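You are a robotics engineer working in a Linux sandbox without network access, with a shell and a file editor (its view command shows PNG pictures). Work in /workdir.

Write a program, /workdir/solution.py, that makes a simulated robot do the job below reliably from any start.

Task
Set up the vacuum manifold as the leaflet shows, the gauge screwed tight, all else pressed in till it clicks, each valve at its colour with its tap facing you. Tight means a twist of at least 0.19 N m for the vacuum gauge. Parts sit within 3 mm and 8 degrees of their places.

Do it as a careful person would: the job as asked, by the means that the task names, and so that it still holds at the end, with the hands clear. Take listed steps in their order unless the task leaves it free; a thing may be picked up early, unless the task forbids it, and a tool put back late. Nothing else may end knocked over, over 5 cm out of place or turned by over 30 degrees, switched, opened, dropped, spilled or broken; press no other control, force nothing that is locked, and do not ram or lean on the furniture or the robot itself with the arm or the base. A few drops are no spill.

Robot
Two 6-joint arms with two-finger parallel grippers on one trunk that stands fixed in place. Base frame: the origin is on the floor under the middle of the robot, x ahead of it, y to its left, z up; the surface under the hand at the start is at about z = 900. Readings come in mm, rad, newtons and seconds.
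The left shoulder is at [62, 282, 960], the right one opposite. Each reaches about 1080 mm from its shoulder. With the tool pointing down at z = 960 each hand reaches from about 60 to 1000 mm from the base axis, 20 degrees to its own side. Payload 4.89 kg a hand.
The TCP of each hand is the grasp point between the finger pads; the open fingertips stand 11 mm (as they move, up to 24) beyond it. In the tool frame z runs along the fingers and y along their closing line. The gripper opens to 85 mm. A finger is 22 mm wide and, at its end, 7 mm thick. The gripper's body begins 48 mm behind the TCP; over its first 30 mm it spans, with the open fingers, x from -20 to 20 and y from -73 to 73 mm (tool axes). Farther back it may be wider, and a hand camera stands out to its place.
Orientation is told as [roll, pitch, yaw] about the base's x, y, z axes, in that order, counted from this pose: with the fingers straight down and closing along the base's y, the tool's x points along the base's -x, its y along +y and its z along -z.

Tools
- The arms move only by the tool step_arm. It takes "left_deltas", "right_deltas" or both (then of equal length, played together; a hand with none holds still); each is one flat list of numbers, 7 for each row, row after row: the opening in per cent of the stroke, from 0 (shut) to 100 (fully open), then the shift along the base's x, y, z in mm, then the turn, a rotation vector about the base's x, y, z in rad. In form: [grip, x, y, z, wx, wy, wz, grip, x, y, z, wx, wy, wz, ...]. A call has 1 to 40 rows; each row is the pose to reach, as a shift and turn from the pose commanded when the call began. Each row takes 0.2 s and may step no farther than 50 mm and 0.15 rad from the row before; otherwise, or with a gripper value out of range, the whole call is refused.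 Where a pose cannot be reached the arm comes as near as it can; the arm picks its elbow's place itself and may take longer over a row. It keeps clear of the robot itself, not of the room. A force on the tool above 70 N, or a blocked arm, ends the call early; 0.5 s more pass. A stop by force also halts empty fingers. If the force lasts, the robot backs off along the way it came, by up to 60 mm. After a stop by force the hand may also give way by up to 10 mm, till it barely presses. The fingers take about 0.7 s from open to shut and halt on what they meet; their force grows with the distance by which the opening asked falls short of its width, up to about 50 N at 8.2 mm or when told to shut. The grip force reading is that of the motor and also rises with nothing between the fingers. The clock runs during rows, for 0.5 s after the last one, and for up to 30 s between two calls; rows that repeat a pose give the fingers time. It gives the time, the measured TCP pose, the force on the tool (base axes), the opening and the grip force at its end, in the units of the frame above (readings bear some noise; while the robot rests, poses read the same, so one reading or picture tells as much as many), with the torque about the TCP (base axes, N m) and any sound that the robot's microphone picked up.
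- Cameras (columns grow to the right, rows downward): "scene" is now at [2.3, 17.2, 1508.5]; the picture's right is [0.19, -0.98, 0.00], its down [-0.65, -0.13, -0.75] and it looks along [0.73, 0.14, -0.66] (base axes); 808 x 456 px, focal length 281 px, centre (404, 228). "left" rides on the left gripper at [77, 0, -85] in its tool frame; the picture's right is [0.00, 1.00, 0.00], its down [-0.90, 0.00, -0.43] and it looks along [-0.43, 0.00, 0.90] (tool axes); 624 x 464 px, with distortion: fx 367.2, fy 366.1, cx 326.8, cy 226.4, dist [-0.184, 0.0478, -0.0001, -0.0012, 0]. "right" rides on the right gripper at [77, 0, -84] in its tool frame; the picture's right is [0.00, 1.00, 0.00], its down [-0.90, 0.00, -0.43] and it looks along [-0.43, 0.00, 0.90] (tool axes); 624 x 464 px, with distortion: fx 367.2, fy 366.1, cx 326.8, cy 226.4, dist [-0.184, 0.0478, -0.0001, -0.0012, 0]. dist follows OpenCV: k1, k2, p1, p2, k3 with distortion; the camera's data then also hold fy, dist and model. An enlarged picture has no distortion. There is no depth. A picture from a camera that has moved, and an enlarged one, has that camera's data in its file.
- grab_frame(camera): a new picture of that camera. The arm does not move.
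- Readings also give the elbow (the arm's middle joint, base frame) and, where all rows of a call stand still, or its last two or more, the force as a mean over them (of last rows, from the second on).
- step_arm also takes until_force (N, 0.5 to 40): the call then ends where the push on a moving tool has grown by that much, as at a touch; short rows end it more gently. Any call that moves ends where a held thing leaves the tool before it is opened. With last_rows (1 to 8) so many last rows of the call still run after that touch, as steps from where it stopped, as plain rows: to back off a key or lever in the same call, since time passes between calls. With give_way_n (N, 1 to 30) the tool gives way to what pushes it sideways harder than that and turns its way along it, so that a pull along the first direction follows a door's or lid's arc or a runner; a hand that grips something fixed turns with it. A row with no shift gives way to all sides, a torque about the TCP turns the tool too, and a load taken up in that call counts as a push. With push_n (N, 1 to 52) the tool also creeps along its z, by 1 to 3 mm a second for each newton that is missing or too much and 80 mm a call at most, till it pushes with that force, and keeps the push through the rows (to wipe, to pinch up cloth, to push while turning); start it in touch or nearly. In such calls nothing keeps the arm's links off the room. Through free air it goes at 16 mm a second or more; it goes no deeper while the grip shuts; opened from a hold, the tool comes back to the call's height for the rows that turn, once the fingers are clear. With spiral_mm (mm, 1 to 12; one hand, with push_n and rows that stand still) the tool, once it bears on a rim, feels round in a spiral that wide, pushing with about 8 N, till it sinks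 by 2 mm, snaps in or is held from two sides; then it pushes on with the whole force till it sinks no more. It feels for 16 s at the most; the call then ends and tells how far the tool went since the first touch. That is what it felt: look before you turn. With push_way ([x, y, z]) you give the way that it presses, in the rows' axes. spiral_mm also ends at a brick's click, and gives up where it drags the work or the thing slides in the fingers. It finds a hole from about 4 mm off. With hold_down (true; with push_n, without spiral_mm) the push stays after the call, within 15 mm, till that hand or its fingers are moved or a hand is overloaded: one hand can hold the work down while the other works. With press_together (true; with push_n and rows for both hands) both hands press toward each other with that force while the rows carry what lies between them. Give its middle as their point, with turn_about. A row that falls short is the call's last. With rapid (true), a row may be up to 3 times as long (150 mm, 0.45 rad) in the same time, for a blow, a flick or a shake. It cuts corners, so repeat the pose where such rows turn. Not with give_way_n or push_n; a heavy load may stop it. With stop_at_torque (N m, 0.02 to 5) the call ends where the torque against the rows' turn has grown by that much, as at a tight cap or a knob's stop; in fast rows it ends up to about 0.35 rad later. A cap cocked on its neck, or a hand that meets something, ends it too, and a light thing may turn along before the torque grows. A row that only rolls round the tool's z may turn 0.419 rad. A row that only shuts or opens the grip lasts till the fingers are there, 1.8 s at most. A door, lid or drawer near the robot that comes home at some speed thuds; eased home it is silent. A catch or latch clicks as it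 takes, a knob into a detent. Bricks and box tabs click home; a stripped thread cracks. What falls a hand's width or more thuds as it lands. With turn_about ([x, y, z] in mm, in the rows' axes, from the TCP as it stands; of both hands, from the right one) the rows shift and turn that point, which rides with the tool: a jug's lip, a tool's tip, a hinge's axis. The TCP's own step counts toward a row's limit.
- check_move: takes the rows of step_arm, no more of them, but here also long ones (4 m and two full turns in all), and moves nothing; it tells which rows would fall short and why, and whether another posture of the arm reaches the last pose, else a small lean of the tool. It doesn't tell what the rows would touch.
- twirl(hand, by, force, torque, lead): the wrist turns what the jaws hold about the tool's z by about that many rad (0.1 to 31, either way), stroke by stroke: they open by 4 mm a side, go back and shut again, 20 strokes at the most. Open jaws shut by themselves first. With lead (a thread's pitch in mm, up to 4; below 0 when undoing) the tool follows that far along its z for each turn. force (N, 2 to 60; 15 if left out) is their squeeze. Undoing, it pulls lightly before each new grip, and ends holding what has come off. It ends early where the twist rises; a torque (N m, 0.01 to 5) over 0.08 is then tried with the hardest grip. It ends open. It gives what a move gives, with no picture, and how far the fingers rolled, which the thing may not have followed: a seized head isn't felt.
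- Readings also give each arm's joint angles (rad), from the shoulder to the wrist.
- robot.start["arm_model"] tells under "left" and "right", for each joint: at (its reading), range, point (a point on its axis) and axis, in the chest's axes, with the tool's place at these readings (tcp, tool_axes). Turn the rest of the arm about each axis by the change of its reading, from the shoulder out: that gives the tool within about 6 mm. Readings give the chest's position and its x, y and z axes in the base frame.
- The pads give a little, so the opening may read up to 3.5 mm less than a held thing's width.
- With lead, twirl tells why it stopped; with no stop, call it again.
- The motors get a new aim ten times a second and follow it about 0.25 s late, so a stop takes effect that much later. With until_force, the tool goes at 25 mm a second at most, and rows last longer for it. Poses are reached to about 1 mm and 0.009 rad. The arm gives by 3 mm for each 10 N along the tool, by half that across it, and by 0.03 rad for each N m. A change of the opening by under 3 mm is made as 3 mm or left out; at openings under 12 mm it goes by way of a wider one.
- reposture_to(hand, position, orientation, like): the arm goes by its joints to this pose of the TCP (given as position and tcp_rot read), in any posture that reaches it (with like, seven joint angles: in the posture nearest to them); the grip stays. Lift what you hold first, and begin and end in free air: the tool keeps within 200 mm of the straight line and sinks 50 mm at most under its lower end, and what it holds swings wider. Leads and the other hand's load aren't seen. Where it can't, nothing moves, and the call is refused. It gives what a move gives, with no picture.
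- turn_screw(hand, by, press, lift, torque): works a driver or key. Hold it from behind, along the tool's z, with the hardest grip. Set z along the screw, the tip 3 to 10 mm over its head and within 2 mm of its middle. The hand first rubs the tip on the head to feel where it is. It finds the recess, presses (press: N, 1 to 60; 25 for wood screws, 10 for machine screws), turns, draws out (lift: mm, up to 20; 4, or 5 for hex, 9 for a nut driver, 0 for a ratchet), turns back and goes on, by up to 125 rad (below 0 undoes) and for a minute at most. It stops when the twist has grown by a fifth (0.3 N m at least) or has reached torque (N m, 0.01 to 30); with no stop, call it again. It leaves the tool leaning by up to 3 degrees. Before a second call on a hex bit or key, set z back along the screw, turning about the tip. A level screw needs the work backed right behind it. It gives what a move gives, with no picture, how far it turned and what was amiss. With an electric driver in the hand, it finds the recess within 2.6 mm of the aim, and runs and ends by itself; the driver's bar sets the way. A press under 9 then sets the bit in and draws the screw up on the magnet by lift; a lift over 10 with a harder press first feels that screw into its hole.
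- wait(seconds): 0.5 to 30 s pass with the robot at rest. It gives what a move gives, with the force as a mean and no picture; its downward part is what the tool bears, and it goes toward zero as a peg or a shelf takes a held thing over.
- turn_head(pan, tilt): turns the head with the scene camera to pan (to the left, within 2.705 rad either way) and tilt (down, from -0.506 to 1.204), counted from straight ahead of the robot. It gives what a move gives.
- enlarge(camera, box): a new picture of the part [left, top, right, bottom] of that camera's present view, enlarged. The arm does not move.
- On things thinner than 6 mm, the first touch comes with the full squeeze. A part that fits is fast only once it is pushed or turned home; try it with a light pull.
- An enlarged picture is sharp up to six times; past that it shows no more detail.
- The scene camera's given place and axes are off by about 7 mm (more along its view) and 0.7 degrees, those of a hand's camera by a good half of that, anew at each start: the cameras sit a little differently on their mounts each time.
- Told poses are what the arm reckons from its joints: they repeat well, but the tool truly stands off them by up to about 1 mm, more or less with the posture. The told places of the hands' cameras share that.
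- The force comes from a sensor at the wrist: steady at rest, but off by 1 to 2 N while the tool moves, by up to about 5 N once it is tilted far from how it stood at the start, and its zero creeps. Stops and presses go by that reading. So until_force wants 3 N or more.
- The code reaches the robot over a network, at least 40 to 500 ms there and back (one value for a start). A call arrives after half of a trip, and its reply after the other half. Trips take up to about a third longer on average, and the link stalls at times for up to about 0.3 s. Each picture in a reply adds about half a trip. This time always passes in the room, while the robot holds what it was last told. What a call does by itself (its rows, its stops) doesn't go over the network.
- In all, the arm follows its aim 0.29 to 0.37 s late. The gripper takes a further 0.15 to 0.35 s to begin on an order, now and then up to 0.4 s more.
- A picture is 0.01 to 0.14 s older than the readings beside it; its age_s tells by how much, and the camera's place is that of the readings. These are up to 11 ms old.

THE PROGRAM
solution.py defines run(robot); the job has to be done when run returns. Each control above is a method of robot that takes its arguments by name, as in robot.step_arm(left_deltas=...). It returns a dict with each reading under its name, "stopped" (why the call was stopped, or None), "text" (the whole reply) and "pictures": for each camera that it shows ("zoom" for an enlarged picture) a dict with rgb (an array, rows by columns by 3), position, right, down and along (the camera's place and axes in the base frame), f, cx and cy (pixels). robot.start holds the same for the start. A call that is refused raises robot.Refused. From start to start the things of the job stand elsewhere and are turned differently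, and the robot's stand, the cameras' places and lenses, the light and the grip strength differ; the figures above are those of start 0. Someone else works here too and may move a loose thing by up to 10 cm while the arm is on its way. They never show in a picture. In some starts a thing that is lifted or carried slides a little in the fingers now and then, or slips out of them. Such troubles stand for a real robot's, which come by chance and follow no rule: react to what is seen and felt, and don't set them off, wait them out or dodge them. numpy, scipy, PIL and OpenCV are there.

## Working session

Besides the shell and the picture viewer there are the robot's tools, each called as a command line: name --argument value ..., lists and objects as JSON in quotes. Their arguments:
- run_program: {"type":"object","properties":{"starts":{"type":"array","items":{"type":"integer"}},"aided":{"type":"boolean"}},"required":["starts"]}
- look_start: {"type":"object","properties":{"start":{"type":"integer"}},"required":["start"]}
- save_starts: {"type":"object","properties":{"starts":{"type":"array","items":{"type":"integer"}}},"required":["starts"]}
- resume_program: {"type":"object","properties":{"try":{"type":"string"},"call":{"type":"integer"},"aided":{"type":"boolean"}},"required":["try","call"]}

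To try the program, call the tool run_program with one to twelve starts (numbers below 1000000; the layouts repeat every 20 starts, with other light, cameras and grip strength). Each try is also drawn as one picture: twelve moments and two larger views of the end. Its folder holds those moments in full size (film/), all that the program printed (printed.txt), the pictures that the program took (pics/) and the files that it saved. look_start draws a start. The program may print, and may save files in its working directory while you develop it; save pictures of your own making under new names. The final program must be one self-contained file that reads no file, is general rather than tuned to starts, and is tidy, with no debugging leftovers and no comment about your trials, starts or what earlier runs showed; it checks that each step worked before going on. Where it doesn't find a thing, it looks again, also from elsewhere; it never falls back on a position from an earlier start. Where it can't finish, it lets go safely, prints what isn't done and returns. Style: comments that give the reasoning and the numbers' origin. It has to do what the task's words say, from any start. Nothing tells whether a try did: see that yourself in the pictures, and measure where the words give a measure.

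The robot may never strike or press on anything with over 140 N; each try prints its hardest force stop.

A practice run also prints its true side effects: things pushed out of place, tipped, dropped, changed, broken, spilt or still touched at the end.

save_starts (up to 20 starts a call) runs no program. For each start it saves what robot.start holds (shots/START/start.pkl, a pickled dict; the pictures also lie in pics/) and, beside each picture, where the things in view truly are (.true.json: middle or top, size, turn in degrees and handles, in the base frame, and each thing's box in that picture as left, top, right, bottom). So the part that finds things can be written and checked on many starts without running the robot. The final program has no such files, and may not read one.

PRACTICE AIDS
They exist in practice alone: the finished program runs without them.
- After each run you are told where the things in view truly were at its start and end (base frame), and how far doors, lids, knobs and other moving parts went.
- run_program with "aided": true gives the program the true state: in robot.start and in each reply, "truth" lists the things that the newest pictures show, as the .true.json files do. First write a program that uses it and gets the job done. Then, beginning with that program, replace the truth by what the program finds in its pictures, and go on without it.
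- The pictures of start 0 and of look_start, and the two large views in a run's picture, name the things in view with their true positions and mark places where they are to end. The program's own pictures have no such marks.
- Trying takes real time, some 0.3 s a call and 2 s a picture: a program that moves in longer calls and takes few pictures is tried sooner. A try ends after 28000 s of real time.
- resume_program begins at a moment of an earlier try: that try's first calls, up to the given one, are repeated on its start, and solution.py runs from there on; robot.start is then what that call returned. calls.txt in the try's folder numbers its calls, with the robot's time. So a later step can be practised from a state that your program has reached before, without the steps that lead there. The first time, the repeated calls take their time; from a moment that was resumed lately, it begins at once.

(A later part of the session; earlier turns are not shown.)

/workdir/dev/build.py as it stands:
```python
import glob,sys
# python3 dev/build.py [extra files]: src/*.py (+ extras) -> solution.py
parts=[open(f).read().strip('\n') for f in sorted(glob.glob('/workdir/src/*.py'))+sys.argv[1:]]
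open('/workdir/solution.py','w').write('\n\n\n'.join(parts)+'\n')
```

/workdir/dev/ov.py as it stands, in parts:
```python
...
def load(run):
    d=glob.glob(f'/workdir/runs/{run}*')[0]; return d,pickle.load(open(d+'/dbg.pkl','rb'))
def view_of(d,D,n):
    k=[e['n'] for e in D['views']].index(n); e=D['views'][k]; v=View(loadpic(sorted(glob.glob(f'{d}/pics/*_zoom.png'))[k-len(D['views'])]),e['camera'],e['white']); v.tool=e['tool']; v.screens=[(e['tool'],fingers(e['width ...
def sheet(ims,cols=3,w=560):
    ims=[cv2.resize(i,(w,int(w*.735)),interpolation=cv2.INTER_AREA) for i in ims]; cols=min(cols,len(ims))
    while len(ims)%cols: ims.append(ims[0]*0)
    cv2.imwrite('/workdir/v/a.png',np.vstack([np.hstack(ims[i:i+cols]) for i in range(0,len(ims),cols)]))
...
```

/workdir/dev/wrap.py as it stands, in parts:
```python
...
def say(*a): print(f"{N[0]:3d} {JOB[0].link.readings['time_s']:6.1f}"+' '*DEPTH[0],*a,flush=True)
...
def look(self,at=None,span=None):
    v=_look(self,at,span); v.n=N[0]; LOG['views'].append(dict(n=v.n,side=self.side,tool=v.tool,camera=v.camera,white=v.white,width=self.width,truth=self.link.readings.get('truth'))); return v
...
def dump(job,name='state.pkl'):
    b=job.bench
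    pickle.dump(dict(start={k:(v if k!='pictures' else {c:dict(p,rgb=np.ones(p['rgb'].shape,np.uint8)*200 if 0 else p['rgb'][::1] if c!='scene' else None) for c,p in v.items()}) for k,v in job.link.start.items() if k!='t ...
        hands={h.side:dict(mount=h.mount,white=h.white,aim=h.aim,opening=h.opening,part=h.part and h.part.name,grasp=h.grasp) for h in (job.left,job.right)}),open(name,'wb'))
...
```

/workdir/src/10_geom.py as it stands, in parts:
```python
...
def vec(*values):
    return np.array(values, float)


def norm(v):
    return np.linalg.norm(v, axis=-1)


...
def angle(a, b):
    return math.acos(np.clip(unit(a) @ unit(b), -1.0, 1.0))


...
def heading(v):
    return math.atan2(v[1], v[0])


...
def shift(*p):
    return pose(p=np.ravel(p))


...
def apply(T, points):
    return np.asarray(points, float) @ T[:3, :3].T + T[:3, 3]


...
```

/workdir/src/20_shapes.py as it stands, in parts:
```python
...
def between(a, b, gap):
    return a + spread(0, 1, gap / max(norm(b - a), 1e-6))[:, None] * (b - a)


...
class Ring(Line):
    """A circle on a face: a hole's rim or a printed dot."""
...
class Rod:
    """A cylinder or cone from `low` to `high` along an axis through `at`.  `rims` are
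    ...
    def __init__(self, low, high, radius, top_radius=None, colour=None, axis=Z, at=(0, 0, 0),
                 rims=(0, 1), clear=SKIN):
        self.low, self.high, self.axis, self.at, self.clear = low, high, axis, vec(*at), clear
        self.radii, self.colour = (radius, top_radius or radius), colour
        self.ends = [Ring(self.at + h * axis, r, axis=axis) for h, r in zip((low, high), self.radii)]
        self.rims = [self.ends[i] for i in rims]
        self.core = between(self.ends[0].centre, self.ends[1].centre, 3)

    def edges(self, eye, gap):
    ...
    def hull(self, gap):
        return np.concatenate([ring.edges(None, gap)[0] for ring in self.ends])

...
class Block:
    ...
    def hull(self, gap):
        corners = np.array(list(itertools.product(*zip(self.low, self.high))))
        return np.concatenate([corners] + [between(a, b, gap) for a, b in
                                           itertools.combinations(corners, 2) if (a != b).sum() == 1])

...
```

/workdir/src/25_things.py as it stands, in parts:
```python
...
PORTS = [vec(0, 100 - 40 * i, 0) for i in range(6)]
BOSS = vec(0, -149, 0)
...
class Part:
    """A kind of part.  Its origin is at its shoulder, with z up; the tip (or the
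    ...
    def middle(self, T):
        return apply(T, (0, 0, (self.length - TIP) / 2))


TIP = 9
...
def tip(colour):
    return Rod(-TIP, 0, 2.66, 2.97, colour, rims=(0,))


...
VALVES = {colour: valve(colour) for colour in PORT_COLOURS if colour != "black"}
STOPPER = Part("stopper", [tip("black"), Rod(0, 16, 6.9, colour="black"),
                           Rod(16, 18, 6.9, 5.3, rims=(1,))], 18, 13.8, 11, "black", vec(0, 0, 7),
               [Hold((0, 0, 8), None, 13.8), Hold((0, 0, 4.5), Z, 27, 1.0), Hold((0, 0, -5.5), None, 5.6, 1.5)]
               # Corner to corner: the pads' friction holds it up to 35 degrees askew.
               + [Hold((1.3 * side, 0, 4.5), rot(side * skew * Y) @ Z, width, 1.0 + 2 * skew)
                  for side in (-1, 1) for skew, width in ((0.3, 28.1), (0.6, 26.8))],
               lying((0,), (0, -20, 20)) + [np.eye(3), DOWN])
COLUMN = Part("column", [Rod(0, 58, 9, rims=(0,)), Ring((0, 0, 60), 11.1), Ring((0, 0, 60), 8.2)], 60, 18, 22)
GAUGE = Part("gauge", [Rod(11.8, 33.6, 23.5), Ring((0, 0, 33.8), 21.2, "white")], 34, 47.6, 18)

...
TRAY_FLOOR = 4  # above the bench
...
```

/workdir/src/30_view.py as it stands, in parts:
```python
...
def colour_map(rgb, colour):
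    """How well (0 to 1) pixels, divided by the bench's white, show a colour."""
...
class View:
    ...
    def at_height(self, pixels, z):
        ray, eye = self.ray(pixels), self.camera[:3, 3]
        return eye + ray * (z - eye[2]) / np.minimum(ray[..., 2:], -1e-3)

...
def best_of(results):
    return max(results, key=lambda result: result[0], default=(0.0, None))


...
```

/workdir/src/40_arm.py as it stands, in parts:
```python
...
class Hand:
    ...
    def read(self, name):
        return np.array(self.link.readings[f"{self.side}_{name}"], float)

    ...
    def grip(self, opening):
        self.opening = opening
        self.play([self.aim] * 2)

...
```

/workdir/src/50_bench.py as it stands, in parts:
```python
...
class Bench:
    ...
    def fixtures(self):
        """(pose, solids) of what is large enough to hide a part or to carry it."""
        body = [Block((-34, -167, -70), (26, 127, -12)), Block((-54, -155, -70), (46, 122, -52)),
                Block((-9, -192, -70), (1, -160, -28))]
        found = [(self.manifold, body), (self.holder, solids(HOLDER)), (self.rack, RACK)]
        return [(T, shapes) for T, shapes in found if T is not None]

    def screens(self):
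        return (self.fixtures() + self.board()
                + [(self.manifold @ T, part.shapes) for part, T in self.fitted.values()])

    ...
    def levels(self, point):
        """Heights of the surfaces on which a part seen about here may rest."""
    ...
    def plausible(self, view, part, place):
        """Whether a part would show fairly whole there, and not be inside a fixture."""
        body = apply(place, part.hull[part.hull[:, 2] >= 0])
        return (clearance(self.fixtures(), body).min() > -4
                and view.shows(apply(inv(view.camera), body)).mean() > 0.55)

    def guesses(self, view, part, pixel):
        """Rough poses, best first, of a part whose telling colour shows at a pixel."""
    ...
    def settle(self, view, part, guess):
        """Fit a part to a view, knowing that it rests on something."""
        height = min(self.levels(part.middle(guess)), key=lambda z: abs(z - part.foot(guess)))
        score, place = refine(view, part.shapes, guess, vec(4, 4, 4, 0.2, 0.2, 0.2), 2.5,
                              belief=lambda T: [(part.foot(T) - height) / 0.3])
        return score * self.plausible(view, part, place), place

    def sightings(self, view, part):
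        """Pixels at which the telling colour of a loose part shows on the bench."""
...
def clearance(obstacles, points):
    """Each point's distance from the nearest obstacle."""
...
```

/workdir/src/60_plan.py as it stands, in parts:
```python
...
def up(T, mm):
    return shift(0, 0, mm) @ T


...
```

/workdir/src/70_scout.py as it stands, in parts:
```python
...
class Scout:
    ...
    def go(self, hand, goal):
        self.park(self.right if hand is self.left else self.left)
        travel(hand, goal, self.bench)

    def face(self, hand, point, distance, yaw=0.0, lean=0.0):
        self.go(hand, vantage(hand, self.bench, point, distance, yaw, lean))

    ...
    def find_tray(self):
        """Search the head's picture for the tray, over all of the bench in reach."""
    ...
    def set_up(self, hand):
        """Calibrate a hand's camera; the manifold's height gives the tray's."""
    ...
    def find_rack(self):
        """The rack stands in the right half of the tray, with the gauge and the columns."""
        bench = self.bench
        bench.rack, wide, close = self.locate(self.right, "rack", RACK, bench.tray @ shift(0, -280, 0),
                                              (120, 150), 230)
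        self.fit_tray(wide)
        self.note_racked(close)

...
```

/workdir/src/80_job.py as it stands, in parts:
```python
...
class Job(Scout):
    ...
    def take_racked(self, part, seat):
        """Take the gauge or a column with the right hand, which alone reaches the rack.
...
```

View /workdir/v/a.png

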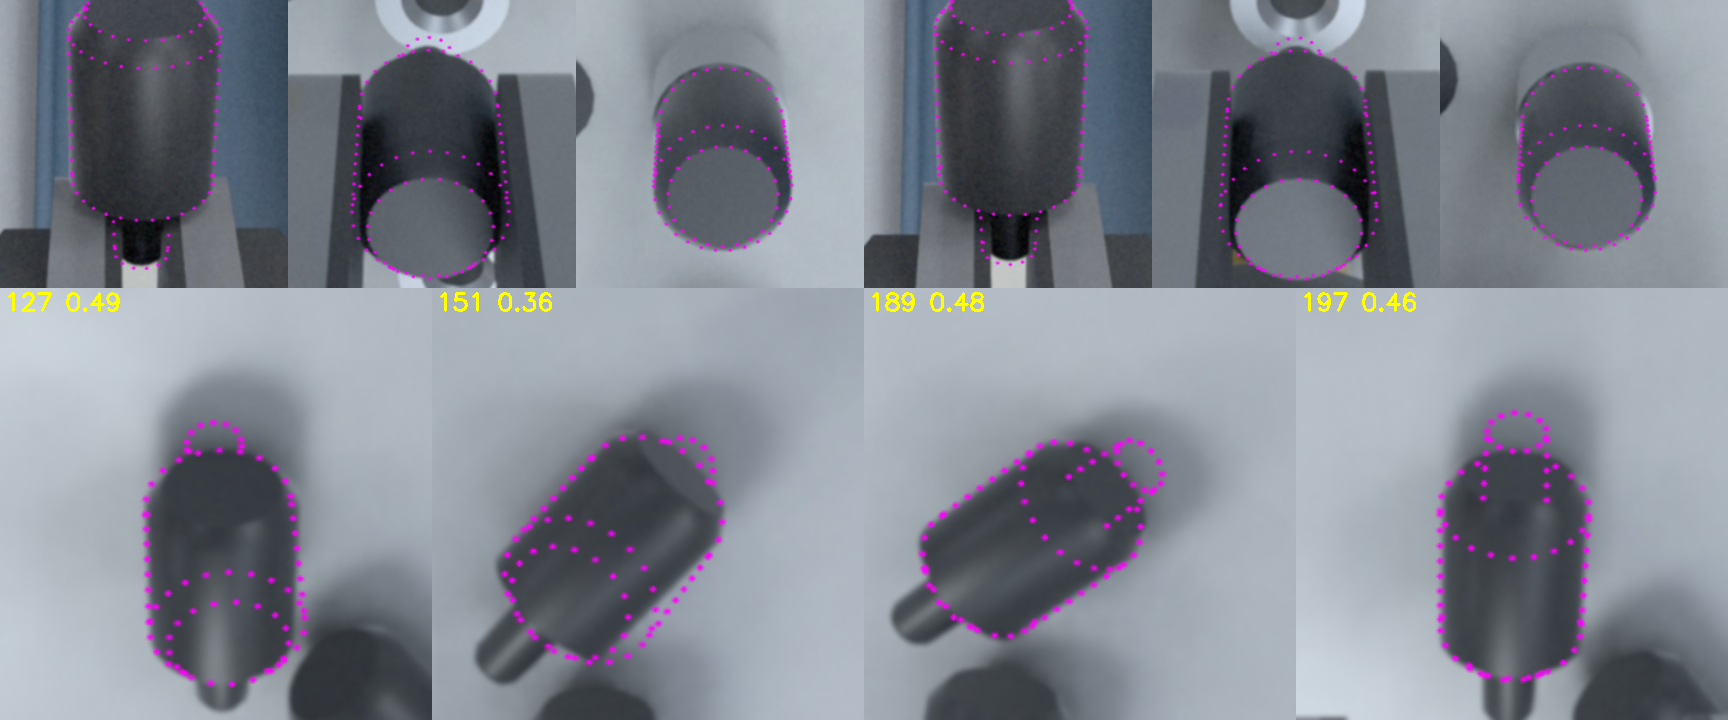

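```bash
cd /workdir && cat >> dev/ov.py <<'EOF'
PARTS={p.name:p for p in [*VALVES.values(),STOPPER,COLUMN,GAUGE]}
def bench_of(path):
    d=pickle.load(open(path,'rb')); b=Bench(); b.__dict__.update(d['bench']); b.loose=[(PARTS[n],T) for n,T in d['loose']]; b.fitted={k:(PARTS[n],T) for k,(n,T) in d['fitted'].items()}; return b
def desc(p,T): return f"{p.name[:3]}{np.round(p.middle(T)).astype(int)}t{math.degrees(angle(T[:3,2],Z)):.0f}h{math.degrees(heading(T[:3,2])):.0f}"
EOF
python3 - <<'EOF'
import sys; sys.argv=['x']
exec(open('/workdir/dev/ov.py').read())
d,D=load('019_start53'); b=bench_of(d+'/s168.pkl'); b.loose=[]
ims=[]
for n in (127,189,197):
    v=view_of(d,D,n); ims.append(np.dstack([colour_map(v.rgb/v.white,'black')*255]*3).astype(np.uint8))
    for px in b.sightings(v,STOPPER):
        print(n,px,v.at_height(px,907),b.levels(v.at_height(px,b.floor+12)))
        for T in itertools.islice(b.guesses(v,STOPPER,px),6):
            s,F=b.settle(v,STOPPER,T); print('    ',desc(STOPPER,T),round(s,2),desc(STOPPER,F))
sheet(ims,3,400)
EOF
```

```text
127 [387.05 278.34] [654.57  -3.85 907.  ] [np.float64(900.2521757156555)]
     sto[656  -6 908]t70h150 0.6 sto[660  -7 907]t89h161
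     sto[660  -8 907]t90h165 0.59 sto[660  -7 907]t89h161
     sto[652  -5 907]t90h-15 0.4 sto[653  -5 907]t89h-18
     sto[659  -7 907]t90h150 0.59 sto[660  -7 907]t89h161
     sto[652  -4 907]t90h-30 0.41 sto[653  -5 907]t90h-19
     sto[655  -2 908]t70h165 0.31 sto[657  -3 908]t72h166
127 [311.01 208.26] [629.83   4.   907.  ] [np.float64(900.2521757156555)]
     sto[630   4 905]t0h0 0.49 sto[629   4 905]t4h-8
     sto[626  10 908]t70h120 0.24 sto[627   8 907]t86h118
     sto[624  13 914]t180h0 0.29 sto[624  14 914]t175h-6
     sto[632   3 908]t70h135 0.36 sto[632   0 907]t88h123
     sto[627   8 907]t90h120 0.24 sto[628   8 907]t88h119
     sto[629   7 907]t90h-60 0.47 sto[629   6 908]t92h-57
189 [321.26 236.99] [630.47   2.85 907.  ] [np.float64(900.2521757156555)]
     sto[631   2 908]t70h120 0.45 sto[632   0 907]t87h123
     sto[628   6 914]t180h0 0.46 sto[628   5 914]t173h83
     sto[628   7 911]t110h-60 0.48 sto[628   7 910]t106h-55
     sto[628   5 905]t0h0 0.44 sto[629   5 905]t6h-147
     sto[631   2 908]t70h135 0.45 sto[632   0 907]t86h124
     sto[627   7 911]t110h-45 0.47 sto[628   7 910]t106h-55
189 [302.97 343.48] [655.75  -5.12 907.  ] [np.float64(900.2521757156555)]
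     sto[659  -7 907]t90h165 0.6 sto[659  -7 907]t87h160
     sto[652  -4 907]t90h-15 0.41 sto[653  -4 908]t92h-19
     sto[658  -6 908]t70h165 0.6 sto[659  -7 907]t87h160
     sto[652  -3 911]t110h-30 0.47 sto[652  -4 910]t106h-22
     sto[657  -5 908]t70h150 0.6 sto[659  -7 908]t85h160
     sto[654  -4 907]t90h-30 0.41 sto[653  -4 908]t92h-19
197 [384.86 340.4 ] [658.68  -8.89 907.  ] [np.float64(900.2521757156555)]
     sto[657  -7 908]t70h150 0.41 sto[658  -6 908]t71h154
     sto[657  -4 908]t70h165 0.35 sto[658  -6 908]t74h155
     sto[657   0 911]t110h-150 0.28 sto[658   0 912]t121h-150
     sto[652  -3 911]t110h-30 0.35 sto[652  -3 911]t109h-26
     sto[660  -7 907]t90h165 0.55 sto[660  -7 907]t89h161
     sto[658  -8 907]t90h150 0.55 sto[660  -7 907]t89h161
197 [311.42 239.39] [630.55   2.67 907.  ] [np.float64(900.2521757156555)]
     sto[630   3 905]t0h0 0.38 sto[629   5 905]t20h-53
     sto[628   7 914]t180h0 0.37 sto[628   5 914]t176h76
     sto[630   2 908]t70h120 0.44 sto[632   0 907]t86h123
     sto[628   7 911]t110h-60 0.46 sto[628   6 910]t105h-56
     sto[632   2 908]t70h135 0.44 sto[632   0 907]t86h123
     sto[628   5 907]t90h105 0.2 sto[628   5 908]t92h110
```

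View /workdir/v/a.png

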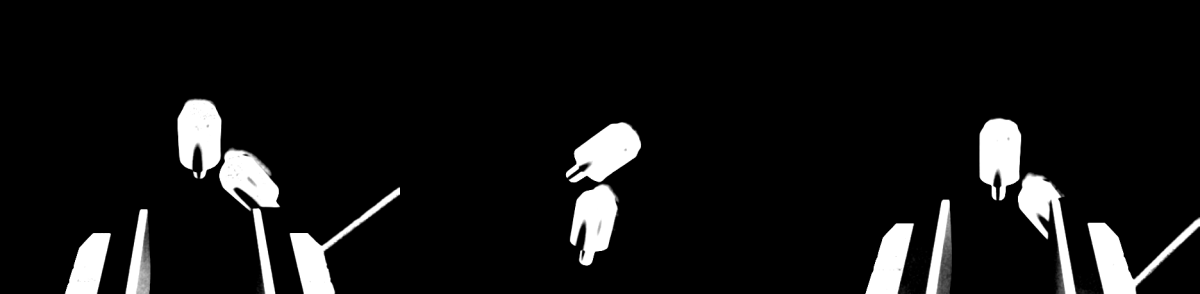

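```bash
cd /workdir && python3 - <<'EOF'
def sub(p,a,b):
    s=open(p).read(); assert s.count(a)==1,(p,a,s.count(a)); open(p,'w').write(s.replace(a,b))
S='src/20_shapes.py'
sub(S,"""        self.core = between(self.ends[0].centre, self.ends[1].centre, 3)
""","""        # Off the axis, as a highlight may run along the middle.
        self.core = np.concatenate([between(a, b, 4) for a, b in zip(*(end.core for end in self.ends))])
""")
T='src/25_things.py'
sub(T,"""COLUMN = Part("column", [Rod(0, 58, 9, rims=(0,)), Ring((0, 0, 60), 11.1), Ring((0, 0, 60), 8.2)], 60, 18, 22)
""","""# Clear plastic, through which the two edges of its mauve filter show.
COLUMN = Part("column", [tip(None), Rod(0, 5, 6, 9.5, rims=(0,)), Rod(5, 58, 9.5, rims=(0,), clear=2),
                         Ring((0, 0, 12), 8.3), Ring((0, 0, 16), 8.3), Rod(58, 60, 11.2), Ring((0, 0, 60), 8.3)],
              60, 18.4, 22)
""")
sub(T,"Rod(16, 18, 6.9, 5.3, rims=(1,))","Rod(16, 18, 6.9, 5.5, rims=(1,))")
B='src/50_bench.py'
sub(B,'''        """Whether a part would show fairly whole there, and not be inside a fixture."""
        body = apply(place, part.hull[part.hull[:, 2] >= 0])
        return (clearance(self.fixtures(), body).min() > -4
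''','''        """Whether a part would show fairly whole there, and not be inside a fixture or
        have its tip in the bench."""
        body = apply(place, part.hull[part.hull[:, 2] >= 0])
        return (clearance(self.fixtures(), body).min() > -4
                and apply(place, -TIP * Z)[2] > self.floor - TRAY_FLOOR - 1
''')
EOF
cat > dev/t_spot.py <<'EOF'
import sys; A=sys.argv[1:]; sys.argv=['x']
exec(open('/workdir/dev/ov.py').read())
for r in A:
    d,D=load(r); dumps=sorted((int(f.split('/s')[-1][:-4]),f) for f in glob.glob(d+'/s[0-9]*.pkl'))
    ns=sorted({f['n'] for f in D['fits'] if f['who']=='settle' and f['name']=='stopper' and f['score']>.36})
    for n in ns:
        b=bench_of(([f for k,f in dumps if k<=n] or [dumps[0][1]])[-1]); b.loose=[]; v=view_of(d,D,n); v.screens+=b.screens()
        for px in b.sightings(v,STOPPER):
            R=[b.settle(v,STOPPER,T) for T in itertools.islice(b.guesses(v,STOPPER,px),6)]
            s,T=best_of(R)
            if s>.25: w,W=best_of((a,U) for a,U in R if angle(U[:3,2],T[:3,2])>.6); print(r[-2:],n,f'{s:.2f}',desc(STOPPER,T),'|',f'{w:.2f}',W is not None and desc(STOPPER,W))
EOF
python3 dev/t_spot.py 019_start53 > /tmp/a.txt & python3 dev/t_spot.py 019_start40 019_start51; wait; cat /tmp/a.txt
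```

```text
40 31 0.62 sto[636 515 911]t91h-150 | 0.47 sto[630 511 918]t170h160
40 35 0.59 sto[709  74 911]t90h72 | 0.41 sto[707  81 915]t118h-79
40 64 0.58 sto[634 517 911]t90h-150 | 0.26 sto[634 515 914]t111h49
40 75 0.65 sto[432  -1 907]t90h-127 | 0.40 sto[428  -8 911]t112h61
40 79 0.67 sto[432  -1 906]t90h-126 | 0.40 sto[430  -4 913]t179h-113
40 112 0.67 sto[707  74 911]t90h72 | 0.39 sto[710  82 918]t177h-155
51 32 0.64 sto[844 402 911]t91h-135 | 0.27 sto[838 398 915]t113h35
51 34 0.53 sto[798 516 907]t90h-63 | 0.00 False
51 60 0.64 sto[843 403 911]t86h-134 | 0.37 sto[841 401 918]t172h71
51 71 0.67 sto[534  -2 907]t86h-134 | 0.50 sto[531  -6 914]t157h-132
51 75 0.68 sto[534  -3 907]t90h-135 | 0.40 sto[528  -8 913]t179h-158
51 109 0.66 sto[798 516 907]t86h-62 | 0.52 sto[800 512 914]t158h-59
51 120 0.68 sto[531  -1 907]t86h-63 | 0.51 sto[534  -5 914]t158h-68
51 124 0.70 sto[531  -1 907]t88h-63 | 0.40 sto[534  -7 914]t175h-65
53 35 0.52 sto[737 436 911]t90h155 | 0.00 False
53 37 0.55 sto[968 202 911]t90h123 | 0.35 sto[965 204 915]t116h-47
53 63 0.62 sto[738 437 911]t90h155 | 0.36 sto[730 441 918]t174h-40
53 74 0.65 sto[632  -1 907]t86h156 | 0.48 sto[625   3 910]t107h-24
53 78 0.64 sto[631  -1 907]t90h156 | 0.44 sto[624   2 911]t115h-23
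53 97 0.53 sto[970 202 911]t90h123 | 0.36 sto[967 204 915]t116h-47
53 109 0.39 sto[970 202 911]t90h123 | 0.33 sto[965 201 915]t116h92
53 116 0.63 sto[971 202 911]t91h123 | 0.41 sto[967 208 918]t177h-90
53 127 0.54 sto[660  -7 907]t90h161 | 0.38 sto[653  -5 907]t90h-19
53 127 0.51 sto[629   6 907]t93h-57 | 0.48 sto[632   0 907]t87h123
53 189 0.57 sto[632   0 908]t84h124 | 0.48 sto[628   5 914]t172h85
53 189 0.57 sto[659  -7 907]t86h160 | 0.45 sto[652  -4 910]t106h-22
53 197 0.43 sto[660  -7 907]t90h162 | 0.34 sto[652  -3 911]t109h-26
53 197 0.56 sto[632   0 907]t86h123 | 0.47 sto[628   6 910]t105h-56
53 208 0.59 sto[637  74 907]t84h124 | 0.53 sto[634  78 915]t161h119
53 212 0.62 sto[636  73 907]t90h124 | 0.49 sto[633  77 915]t157h120
53 244 0.63 sto[659  -7 907]t90h161 | 0.41 sto[651  -5 911]t115h-19
```

```bash
cd /workdir
cat > dev/x5.py <<'EOF'
def main(robot):
    j=Job(robot); h=j.right; b=j.bench; j.find_tray(); j.set_up(h); j.find_rack()
    spots=[(GAUGE,(-100,-250,95)),(COLUMN,(-230,-150,110)),(COLUMN,(90,-130,100)),(COLUMN,(0,-330,100))]
    for part,p in spots:
        j.take_racked(part,shift(BOSS) if part is GAUGE else up(shift(PORTS[4]),32))
        j.go(h,shift(apply(b.tray,p)-(h.aim@h.grasp)[:3,3])@h.aim); h.grip(h.width+8); h.part=None
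    h.grip(60); dump(j,'s1.pkl')
    for part,p in spots:
        j.face(h,apply(b.tray,(p[0],p[1],0)),330); v=j.look(h); say('wide',v.n)
        T=[t for t in j.link.readings['truth'] if 'gauge' in t['name'] or 'binding' in t['name']]
        t=min(T,key=lambda t:norm(vec(*t['centre'])[:2]-apply(b.tray,p)[:2])+1000*(t['tilt']<20)); say(t)
        v=j.look(h,vec(*t['centre']),130); say('close',v.n)
EOF
python3 dev/build.py dev/wrap.py dev/x5.py
```

```text
(no output)
```

run_program --starts '[0,11]' --aided true

```text
start 0: the program ran to its end; ended at 48 s after 23 calls; force stops 0; side effects: none; picture: runs/020_start0/film.png
truly, at the start (base frame, mm): vacuum gauge middle [657.0, -248.0, 950.0], turned -90.0 degrees; luer stopper middle [635.0, 515.0, 911.0], turned 25.0 degrees; luer stopper middle [709.0, 73.0, 911.0], turned -106.0 degrees; red luer valve middle [661.0, 306.0, 912.0], turned -45.0 degrees; yellow luer valve middle [617.0, 465.0, 931.0], turned -90.0 degrees; green luer valve middle [687.0, 465.0, 931.0], turned -90.0 degrees; blue luer valve middle [557.0, 349.0, 912.0], turned 72.0 degrees; binding column middle [622.0, -140.0, 942.0], turned -90.0 degrees; binding column middle [622.0, -190.0, 942.0], turned -90.0 degrees; binding column middle [692.0, -140.0, 942.0], turned -90.0 degrees; binding column middle [692.0, -190.0, 942.0], turned -90.0 degrees; vacuum manifold middle [607.0, 108.0, 934.0], turned -90.0 degrees; valve holder middle [657.0, 410.0, 912.0], turned -90.0 degrees; manifold tray middle [657.0, 110.0, 906.0], turned -90.0 degrees
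truly, at the end (base frame, mm): vacuum gauge middle [556.0, -140.0, 926.0], turned -93.0 degrees; luer stopper middle [636.0, 513.0, 911.0], turned -60.0 degrees; luer stopper middle [707.0, 74.0, 911.0], turned 162.0 degrees; red luer valve middle [661.0, 306.0, 912.0], turned -45.0 degrees; yellow luer valve middle [617.0, 465.0, 931.0], turned -90.0 degrees; green luer valve middle [687.0, 465.0, 931.0], turned -90.0 degrees; blue luer valve middle [557.0, 349.0, 912.0], turned 72.0 degrees; binding column middle [622.0, -140.0, 942.0], turned -90.0 degrees; binding column middle [622.0, -190.0, 942.0], turned -90.0 degrees; binding column middle [692.0, -140.0, 942.0], turned -90.0 degrees; binding column middle [692.0, -190.0, 942.0], turned -90.0 degrees; column holder middle [657.0, -190.0, 921.0], turned -90.0 degrees; vacuum manifold middle [607.0, 108.0, 934.0], turned -90.0 degrees; manifold tray middle [657.0, 110.0, 906.0], turned -90.0 degrees; rear unit fourth drawer middle [440.0, -250.0, 684.0], slid to 0.0 (shut 0.0, open 300.0); valve holder middle [657.0, 410.0, 912.0], turned -90.0 degrees
truly, parts that move: rear unit fourth drawer slides from 0 (shut) to 300 (open) mm: 0 at the start, 0 to 0 on the way, 0 at the end
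 23   47.4  !! the right hand can't bring the column to its place
cpu 6

start 11: the program ran to its end; ended at 39 s after 23 calls; force stops 0; side effects: none; picture: runs/020_start11/film.png
truly, at the start (base frame, mm): vacuum gauge middle [757.0, -298.0, 950.0], turned -90.0 degrees; luer stopper middle [844.0, 402.0, 911.0], turned 49.0 degrees; luer stopper middle [798.0, 517.0, 907.0], turned 27.0 degrees; red luer valve middle [868.0, 313.0, 912.0], turned -149.0 degrees; yellow luer valve middle [717.0, 415.0, 931.0], turned -90.0 degrees; green luer valve middle [787.0, 415.0, 931.0], turned -90.0 degrees; blue luer valve middle [717.0, 360.0, 931.0], turned -90.0 degrees; binding column middle [722.0, -190.0, 942.0], turned -90.0 degrees; binding column middle [722.0, -240.0, 942.0], turned -90.0 degrees; binding column middle [792.0, -190.0, 942.0], turned -90.0 degrees; binding column middle [792.0, -240.0, 942.0], turned -90.0 degrees; valve holder middle [757.0, 360.0, 912.0], turned -90.0 degrees; vacuum manifold middle [707.0, 58.0, 934.0], turned -90.0 degrees
truly, at the end (base frame, mm): vacuum gauge middle [658.0, -192.0, 926.0], turned -87.0 degrees; luer stopper middle [843.0, 403.0, 911.0], turned 135.0 degrees; luer stopper middle [798.0, 517.0, 907.0], turned 27.0 degrees; red luer valve middle [868.0, 313.0, 912.0], turned -149.0 degrees; yellow luer valve middle [717.0, 415.0, 931.0], turned -90.0 degrees; green luer valve middle [787.0, 415.0, 931.0], turned -90.0 degrees; blue luer valve middle [717.0, 360.0, 931.0], turned -90.0 degrees; binding column middle [722.0, -190.0, 942.0], turned -90.0 degrees; binding column middle [722.0, -240.0, 942.0], turned -90.0 degrees; binding column middle [792.0, -190.0,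 942.0], turned -90.0 degrees; binding column middle [792.0, -240.0, 942.0], turned -90.0 degrees; column holder middle [757.0, -240.0, 921.0], turned -90.0 degrees; vacuum manifold middle [707.0, 58.0, 934.0], turned -90.0 degrees; manifold tray middle [757.0, 60.0, 906.0], turned -90.0 degrees; rear unit fourth drawer middle [540.0, -300.0, 684.0], slid to 0.0 (shut 0.0, open 300.0)
truly, parts that move: rear unit fourth drawer slides from 0 (shut) to 300 (open) mm: 0 at the start, 0 to 0 on the way, 0 at the end
 23   38.9  !! the right hand can't bring the column to its place
cpu 6
```

```bash
cd /workdir && grep -h "wide\|close\|name\|!!\|heard\|Error" runs/020*/log.txt | cut -c1-230
```

```text
 23   47.4  !! the right hand can't bring the column to its place
    raise Trouble(f"the right hand can't bring the {part.name} to its place")
 23   38.9   . step_arm right  ['heard: thud'] [658.5, -190.7, 1036.3] [0.8, 0.3, -0.4]
 23   38.9  !! the right hand can't bring the column to its place
    raise Trouble(f"the right hand can't bring the {part.name} to its place")
```

```bash
cd /workdir && ls && wc -l src/* dev/*.py && cat src/10_geom.py src/20_shapes.py
```

```text
dev
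pics
runs
shots
solution.py
src
start0
v
    99 src/10_geom.py
   183 src/20_shapes.py
   144 src/25_things.py
   244 src/30_view.py
   211 src/40_arm.py
   167 src/50_bench.py
   135 src/60_plan.py
   238 src/70_scout.py
   278 src/80_job.py
    47 dev/base0.py
     4 dev/build.py
    24 dev/d1.py
    19 dev/e1.py
    18 dev/e2.py
    26 dev/e3.py
    55 dev/e4.py
    32 dev/e5.py
    13 dev/e6.py
    14 dev/e7.py
    19 dev/g1.py
    24 dev/g2.py
    72 dev/lib.py
    16 dev/mc.py
    17 dev/mont.py
    25 dev/ov.py
    14 dev/plantest.py
     9 dev/pt2.py
    11 dev/t_spot.py
    97 dev/wrap.py
     6 dev/x1.py
    13 dev/x2.py
     5 dev/x3.py
    15 dev/x4.py
    12 dev/x5.py
  2306 total
import collections
import functools
import itertools
import math
import re

import cv2
import numpy as np
from scipy.spatial.transform import Rotation

# ---------------------------------------------------------------------------
# Geometry.  A pose is a 4 x 4 matrix; lengths are mm, angles rad.
# ---------------------------------------------------------------------------
X, Y, Z = np.eye(3)
DOWN = np.diag([-1.0, 1.0, -1.0])  # the tool's axes at roll = pitch = yaw = 0


def vec(*values):
    return np.array(values, float)


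def norm(v):
    return np.linalg.norm(v, axis=-1)


def unit(v):
    return v / np.maximum(norm(v), 1e-9)[..., None]


def rot(v):
    """Rotation matrix of a rotation vector."""
    return cv2.Rodrigues(np.array(v, float))[0]


def rotvec(R):
    return Rotation.from_matrix(R).as_rotvec()


def angle(a, b):
    return math.acos(np.clip(unit(a) @ unit(b), -1.0, 1.0))


def wrap(a):
    return (a + math.pi) % (2 * math.pi) - math.pi


def heading(v):
    return math.atan2(v[1], v[0])


def pose(R=np.eye(3), p=(0, 0, 0)):
    T = np.eye(4)
    T[:3, :3], T[:3, 3] = R, p
    return T


def shift(*p):
    return pose(p=np.ravel(p))


def turn(v):
    return pose(rot(v))


def inv(T):
    return pose(T[:3, :3].T, -T[:3, :3].T @ T[:3, 3])


def apply(T, points):
    return np.asarray(points, float) @ T[:3, :3].T + T[:3, 3]


def step6(x):
    """The small pose change with shift x[:3] and rotation vector x[3:6]."""
    return pose(rot(x[3:6]), x[:3])


def nudged(T, x):
    """T shifted by x[:3] and turned by x[3:6] about its own origin, in the outer axes."""
    return pose(rot(x[3:6]) @ T[:3, :3], T[:3, 3] + x[:3])


def axes_from(z, x):
    """Axes with this z, and x as near to the given one as it can be."""
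    z = unit(z)
    x = unit(x - z * (x @ z))
    return np.stack([x, np.cross(z, x), z], 1)


def spread(a, b, gap):
    """Evenly spaced values inside a..b, about `gap` apart."""
    n = max(1, round(abs(b - a) / gap))
    return a + (b - a) * (np.arange(n) + 0.5) / n


def grid(reach, gap):
    """Shifts `gap` apart, up to `reach` (one value for each axis) either way."""
    steps = [gap * np.arange(-round(r / gap), round(r / gap) + 1) for r in reach]
    return np.stack(np.meshgrid(*steps), -1).reshape(-1, 3)
# ---------------------------------------------------------------------------
# Shapes.  Each gives the edges that it shows to an eye (points and their
# tangents), and tells which lines of sight it blocks.  Those with a colour
# also have a `core`: points at which a picture should show that colour.
# ---------------------------------------------------------------------------
SKIN = 0.2  # solids are shrunk by this, so that they don't hide their own edges


def slab(start, way, low, high):
    """Interval of t in which start + t * way lies between low and high."""
    way = np.where(np.abs(way) < 1e-9, 1e-9, way)
    a, b = (low - start) / way, (high - start) / way
    return np.minimum(a, b), np.maximum(a, b)


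def between(a, b, gap):
    return a + spread(0, 1, gap / max(norm(b - a), 1e-6))[:, None] * (b - a)


class Line:
    """A straight edge."""
    colour = None

    def __init__(self, a, b):
        self.a, self.b = vec(*a), vec(*b)

    def edges(self, eye, gap):
        points = between(self.a, self.b, gap)
        return points, np.tile(unit(self.b - self.a), (len(points), 1))


class Ring(Line):
    """A circle on a face: a hole's rim or a printed dot."""

    def __init__(self, centre, radius, colour=None, axis=Z):
        self.centre, self.radius, self.colour = vec(*centre), radius, colour
        self.u, self.v = np.roll(axis, 1), np.roll(axis, 2)
        self.core = self.centre + 0.6 * radius * np.array([self.u, self.v, -self.u, -self.v])

    def edges(self, eye, gap):
        a = spread(0, 2 * math.pi, min(gap / self.radius, 0.5))[:, None]
        out = np.cos(a) * self.u + np.sin(a) * self.v
        return self.centre + self.radius * out, np.cos(a) * self.v - np.sin(a) * self.u


class Patch(Line):
    """Points of a surface that has a colour and no edges."""

    def __init__(self, points, colour):
        self.core, self.colour = np.array(points, float), colour

    def edges(self, eye, gap):
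        return join([])


class Rod:
    """A cylinder or cone from `low` to `high` along an axis through `at`.  `rims` are
    the ends that show an edge; `clear` is how deep one can see into its side."""

    def __init__(self, low, high, radius, top_radius=None, colour=None, axis=Z, at=(0, 0, 0),
                 rims=(0, 1), clear=SKIN):
        self.low, self.high, self.axis, self.at, self.clear = low, high, axis, vec(*at), clear
        self.radii, self.colour = (radius, top_radius or radius), colour
        self.ends = [Ring(self.at + h * axis, r, axis=axis) for h, r in zip((low, high), self.radii)]
        self.rims = [self.ends[i] for i in rims]
        # Off the axis, as a highlight may run along the middle.
        self.core = np.concatenate([between(a, b, 4) for a, b in zip(*(end.core for end in self.ends))])

    def edges(self, eye, gap):
        found = [ring.edges(eye, gap) for ring in self.rims]
        (r0, r1), length = self.radii, self.high - self.low
        height = (eye - self.at) @ self.axis
        out = eye - self.at - height * self.axis
        # The outline runs where the line of sight grazes the side.
        cos = (r0 + (r1 - r0) * (height - self.low) / length) / max(norm(out), 1e-6)
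        if abs(cos) < 0.9:
            out = unit(out)
            across = math.sqrt(1 - cos * cos) * np.cross(self.axis, out)
            for side in (cos * out + across, cos * out - across):
                found.append(Line(self.ends[0].centre + r0 * side,
                                  self.ends[1].centre + r1 * side).edges(eye, gap))
        return join(found)

    def blocks(self, points, eye):
        start, way = points - self.at, eye - points
        h, dh = start @ self.axis, way @ self.axis
        t0, t1 = slab(h, dh, self.low + SKIN, self.high - SKIN)
        a = np.maximum((way * way).sum(1) - dh * dh, 1e-9)
        b = (start * way).sum(1) - h * dh
        c = (start * start).sum(1) - h * h - (min(self.radii) - self.clear) ** 2
        root = np.sqrt(np.maximum(b * b - a * c, 0))
        return np.maximum(np.maximum(t0, (-b - root) / a), 0) < np.minimum(t1, (-b + root) / a)

    def hull(self, gap):
        return np.concatenate([ring.edges(None, gap)[0] for ring in self.ends])

    def distance(self, points):
        h = (points - self.at) @ self.axis
        out = np.stack([norm(points - self.at - h[..., None] * self.axis) - max(self.radii),
                        np.maximum(self.low - h, h - self.high)], -1)
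        return norm(np.maximum(out, 0)) + np.minimum(out.max(-1), 0)


class Block:
    """A box between two corners, with its edges rounded off by `bevel`."""

    def __init__(self, low, high, bevel=0.0, colour=None, drawn=True):
        self.low, self.high = np.minimum(low, high) * 1.0, np.maximum(low, high) * 1.0
        self.bevel, self.colour, self.drawn = bevel, colour, drawn
        inset = (self.high - self.low).min() / 2
        self.core = between(self.low + inset, self.high - inset, 0.9 * inset)

    def edges(self, eye, gap):
        found = []
        low, high = self.low + self.bevel, self.high - self.bevel
        for k, si, sj in itertools.product(range(3 * self.drawn), (-1, 1), (-1, 1)):
            i, j = (k + 1) % 3, (k + 2) % 3
            a = low.copy()
            a[i], a[j] = high[i] if si > 0 else low[i], high[j] if sj > 0 else low[j]
            facing_i, facing_j = si * (eye[i] - a[i]), sj * (eye[j] - a[j])
            if facing_i * facing_j < 0:  # on the outline: graze the rounding
                graze = self.bevel / math.hypot(facing_i, facing_j)
                a[i] += si * graze * abs(facing_j)
                a[j] += sj * graze * abs(facing_i)
            elif self.bevel or facing_i < 0:  # a rounded crease is too soft to place
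                continue
            b = a.copy()
            b[k] = high[k]
            found.append(Line(a, b).edges(eye, gap))
        return join(found)

    def blocks(self, points, eye):
        inset = SKIN + 0.3 * self.bevel
        t0, t1 = slab(points, eye - points, self.low + inset, self.high - inset)
        return np.maximum(t0.max(1), 0) < np.minimum(t1.min(1), 1)

    def hull(self, gap):
        corners = np.array(list(itertools.product(*zip(self.low, self.high))))
        return np.concatenate([corners] + [between(a, b, gap) for a, b in
                                           itertools.combinations(corners, 2) if (a != b).sum() == 1])

    def distance(self, points):
        out = np.maximum(self.low - points, points - self.high)
        return norm(np.maximum(out, 0)) + np.minimum(out.max(-1), 0)


def join(pieces):
    pieces = pieces or [(np.zeros((0, 3)), np.zeros((0, 3)))]
    return tuple(np.concatenate(column) for column in zip(*pieces))


def solids(shapes):
    return [shape for shape in shapes if not isinstance(shape, Line)]


def hull(shapes, gap):
    """Points along the edges of these shapes."""
    return np.concatenate([shape.hull(gap) for shape in solids(shapes)])


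def hidden(shapes, points, eye):
    covered = np.zeros(len(points), bool)
    for shape in solids(shapes):
        covered |= shape.blocks(points, eye)
    return covered


def outline(shapes, eye, gap):
    """The edges of these shapes that an eye (in their frame) can see."""
    points, tangents = join([shape.edges(eye, gap) for shape in shapes])
    seen = ~hidden(shapes, points, eye)
    return points[seen], tangents[seen]


def patches(shapes, eye):
    """For each colour, the points at which an eye should see it."""
    found = {}
    for colour in dict.fromkeys(shape.colour for shape in shapes if shape.colour):
        points = np.concatenate([shape.core for shape in shapes if shape.colour == colour])
        found[colour] = points[~hidden([s for s in shapes if s.colour != colour], points, eye)]
    return found
```

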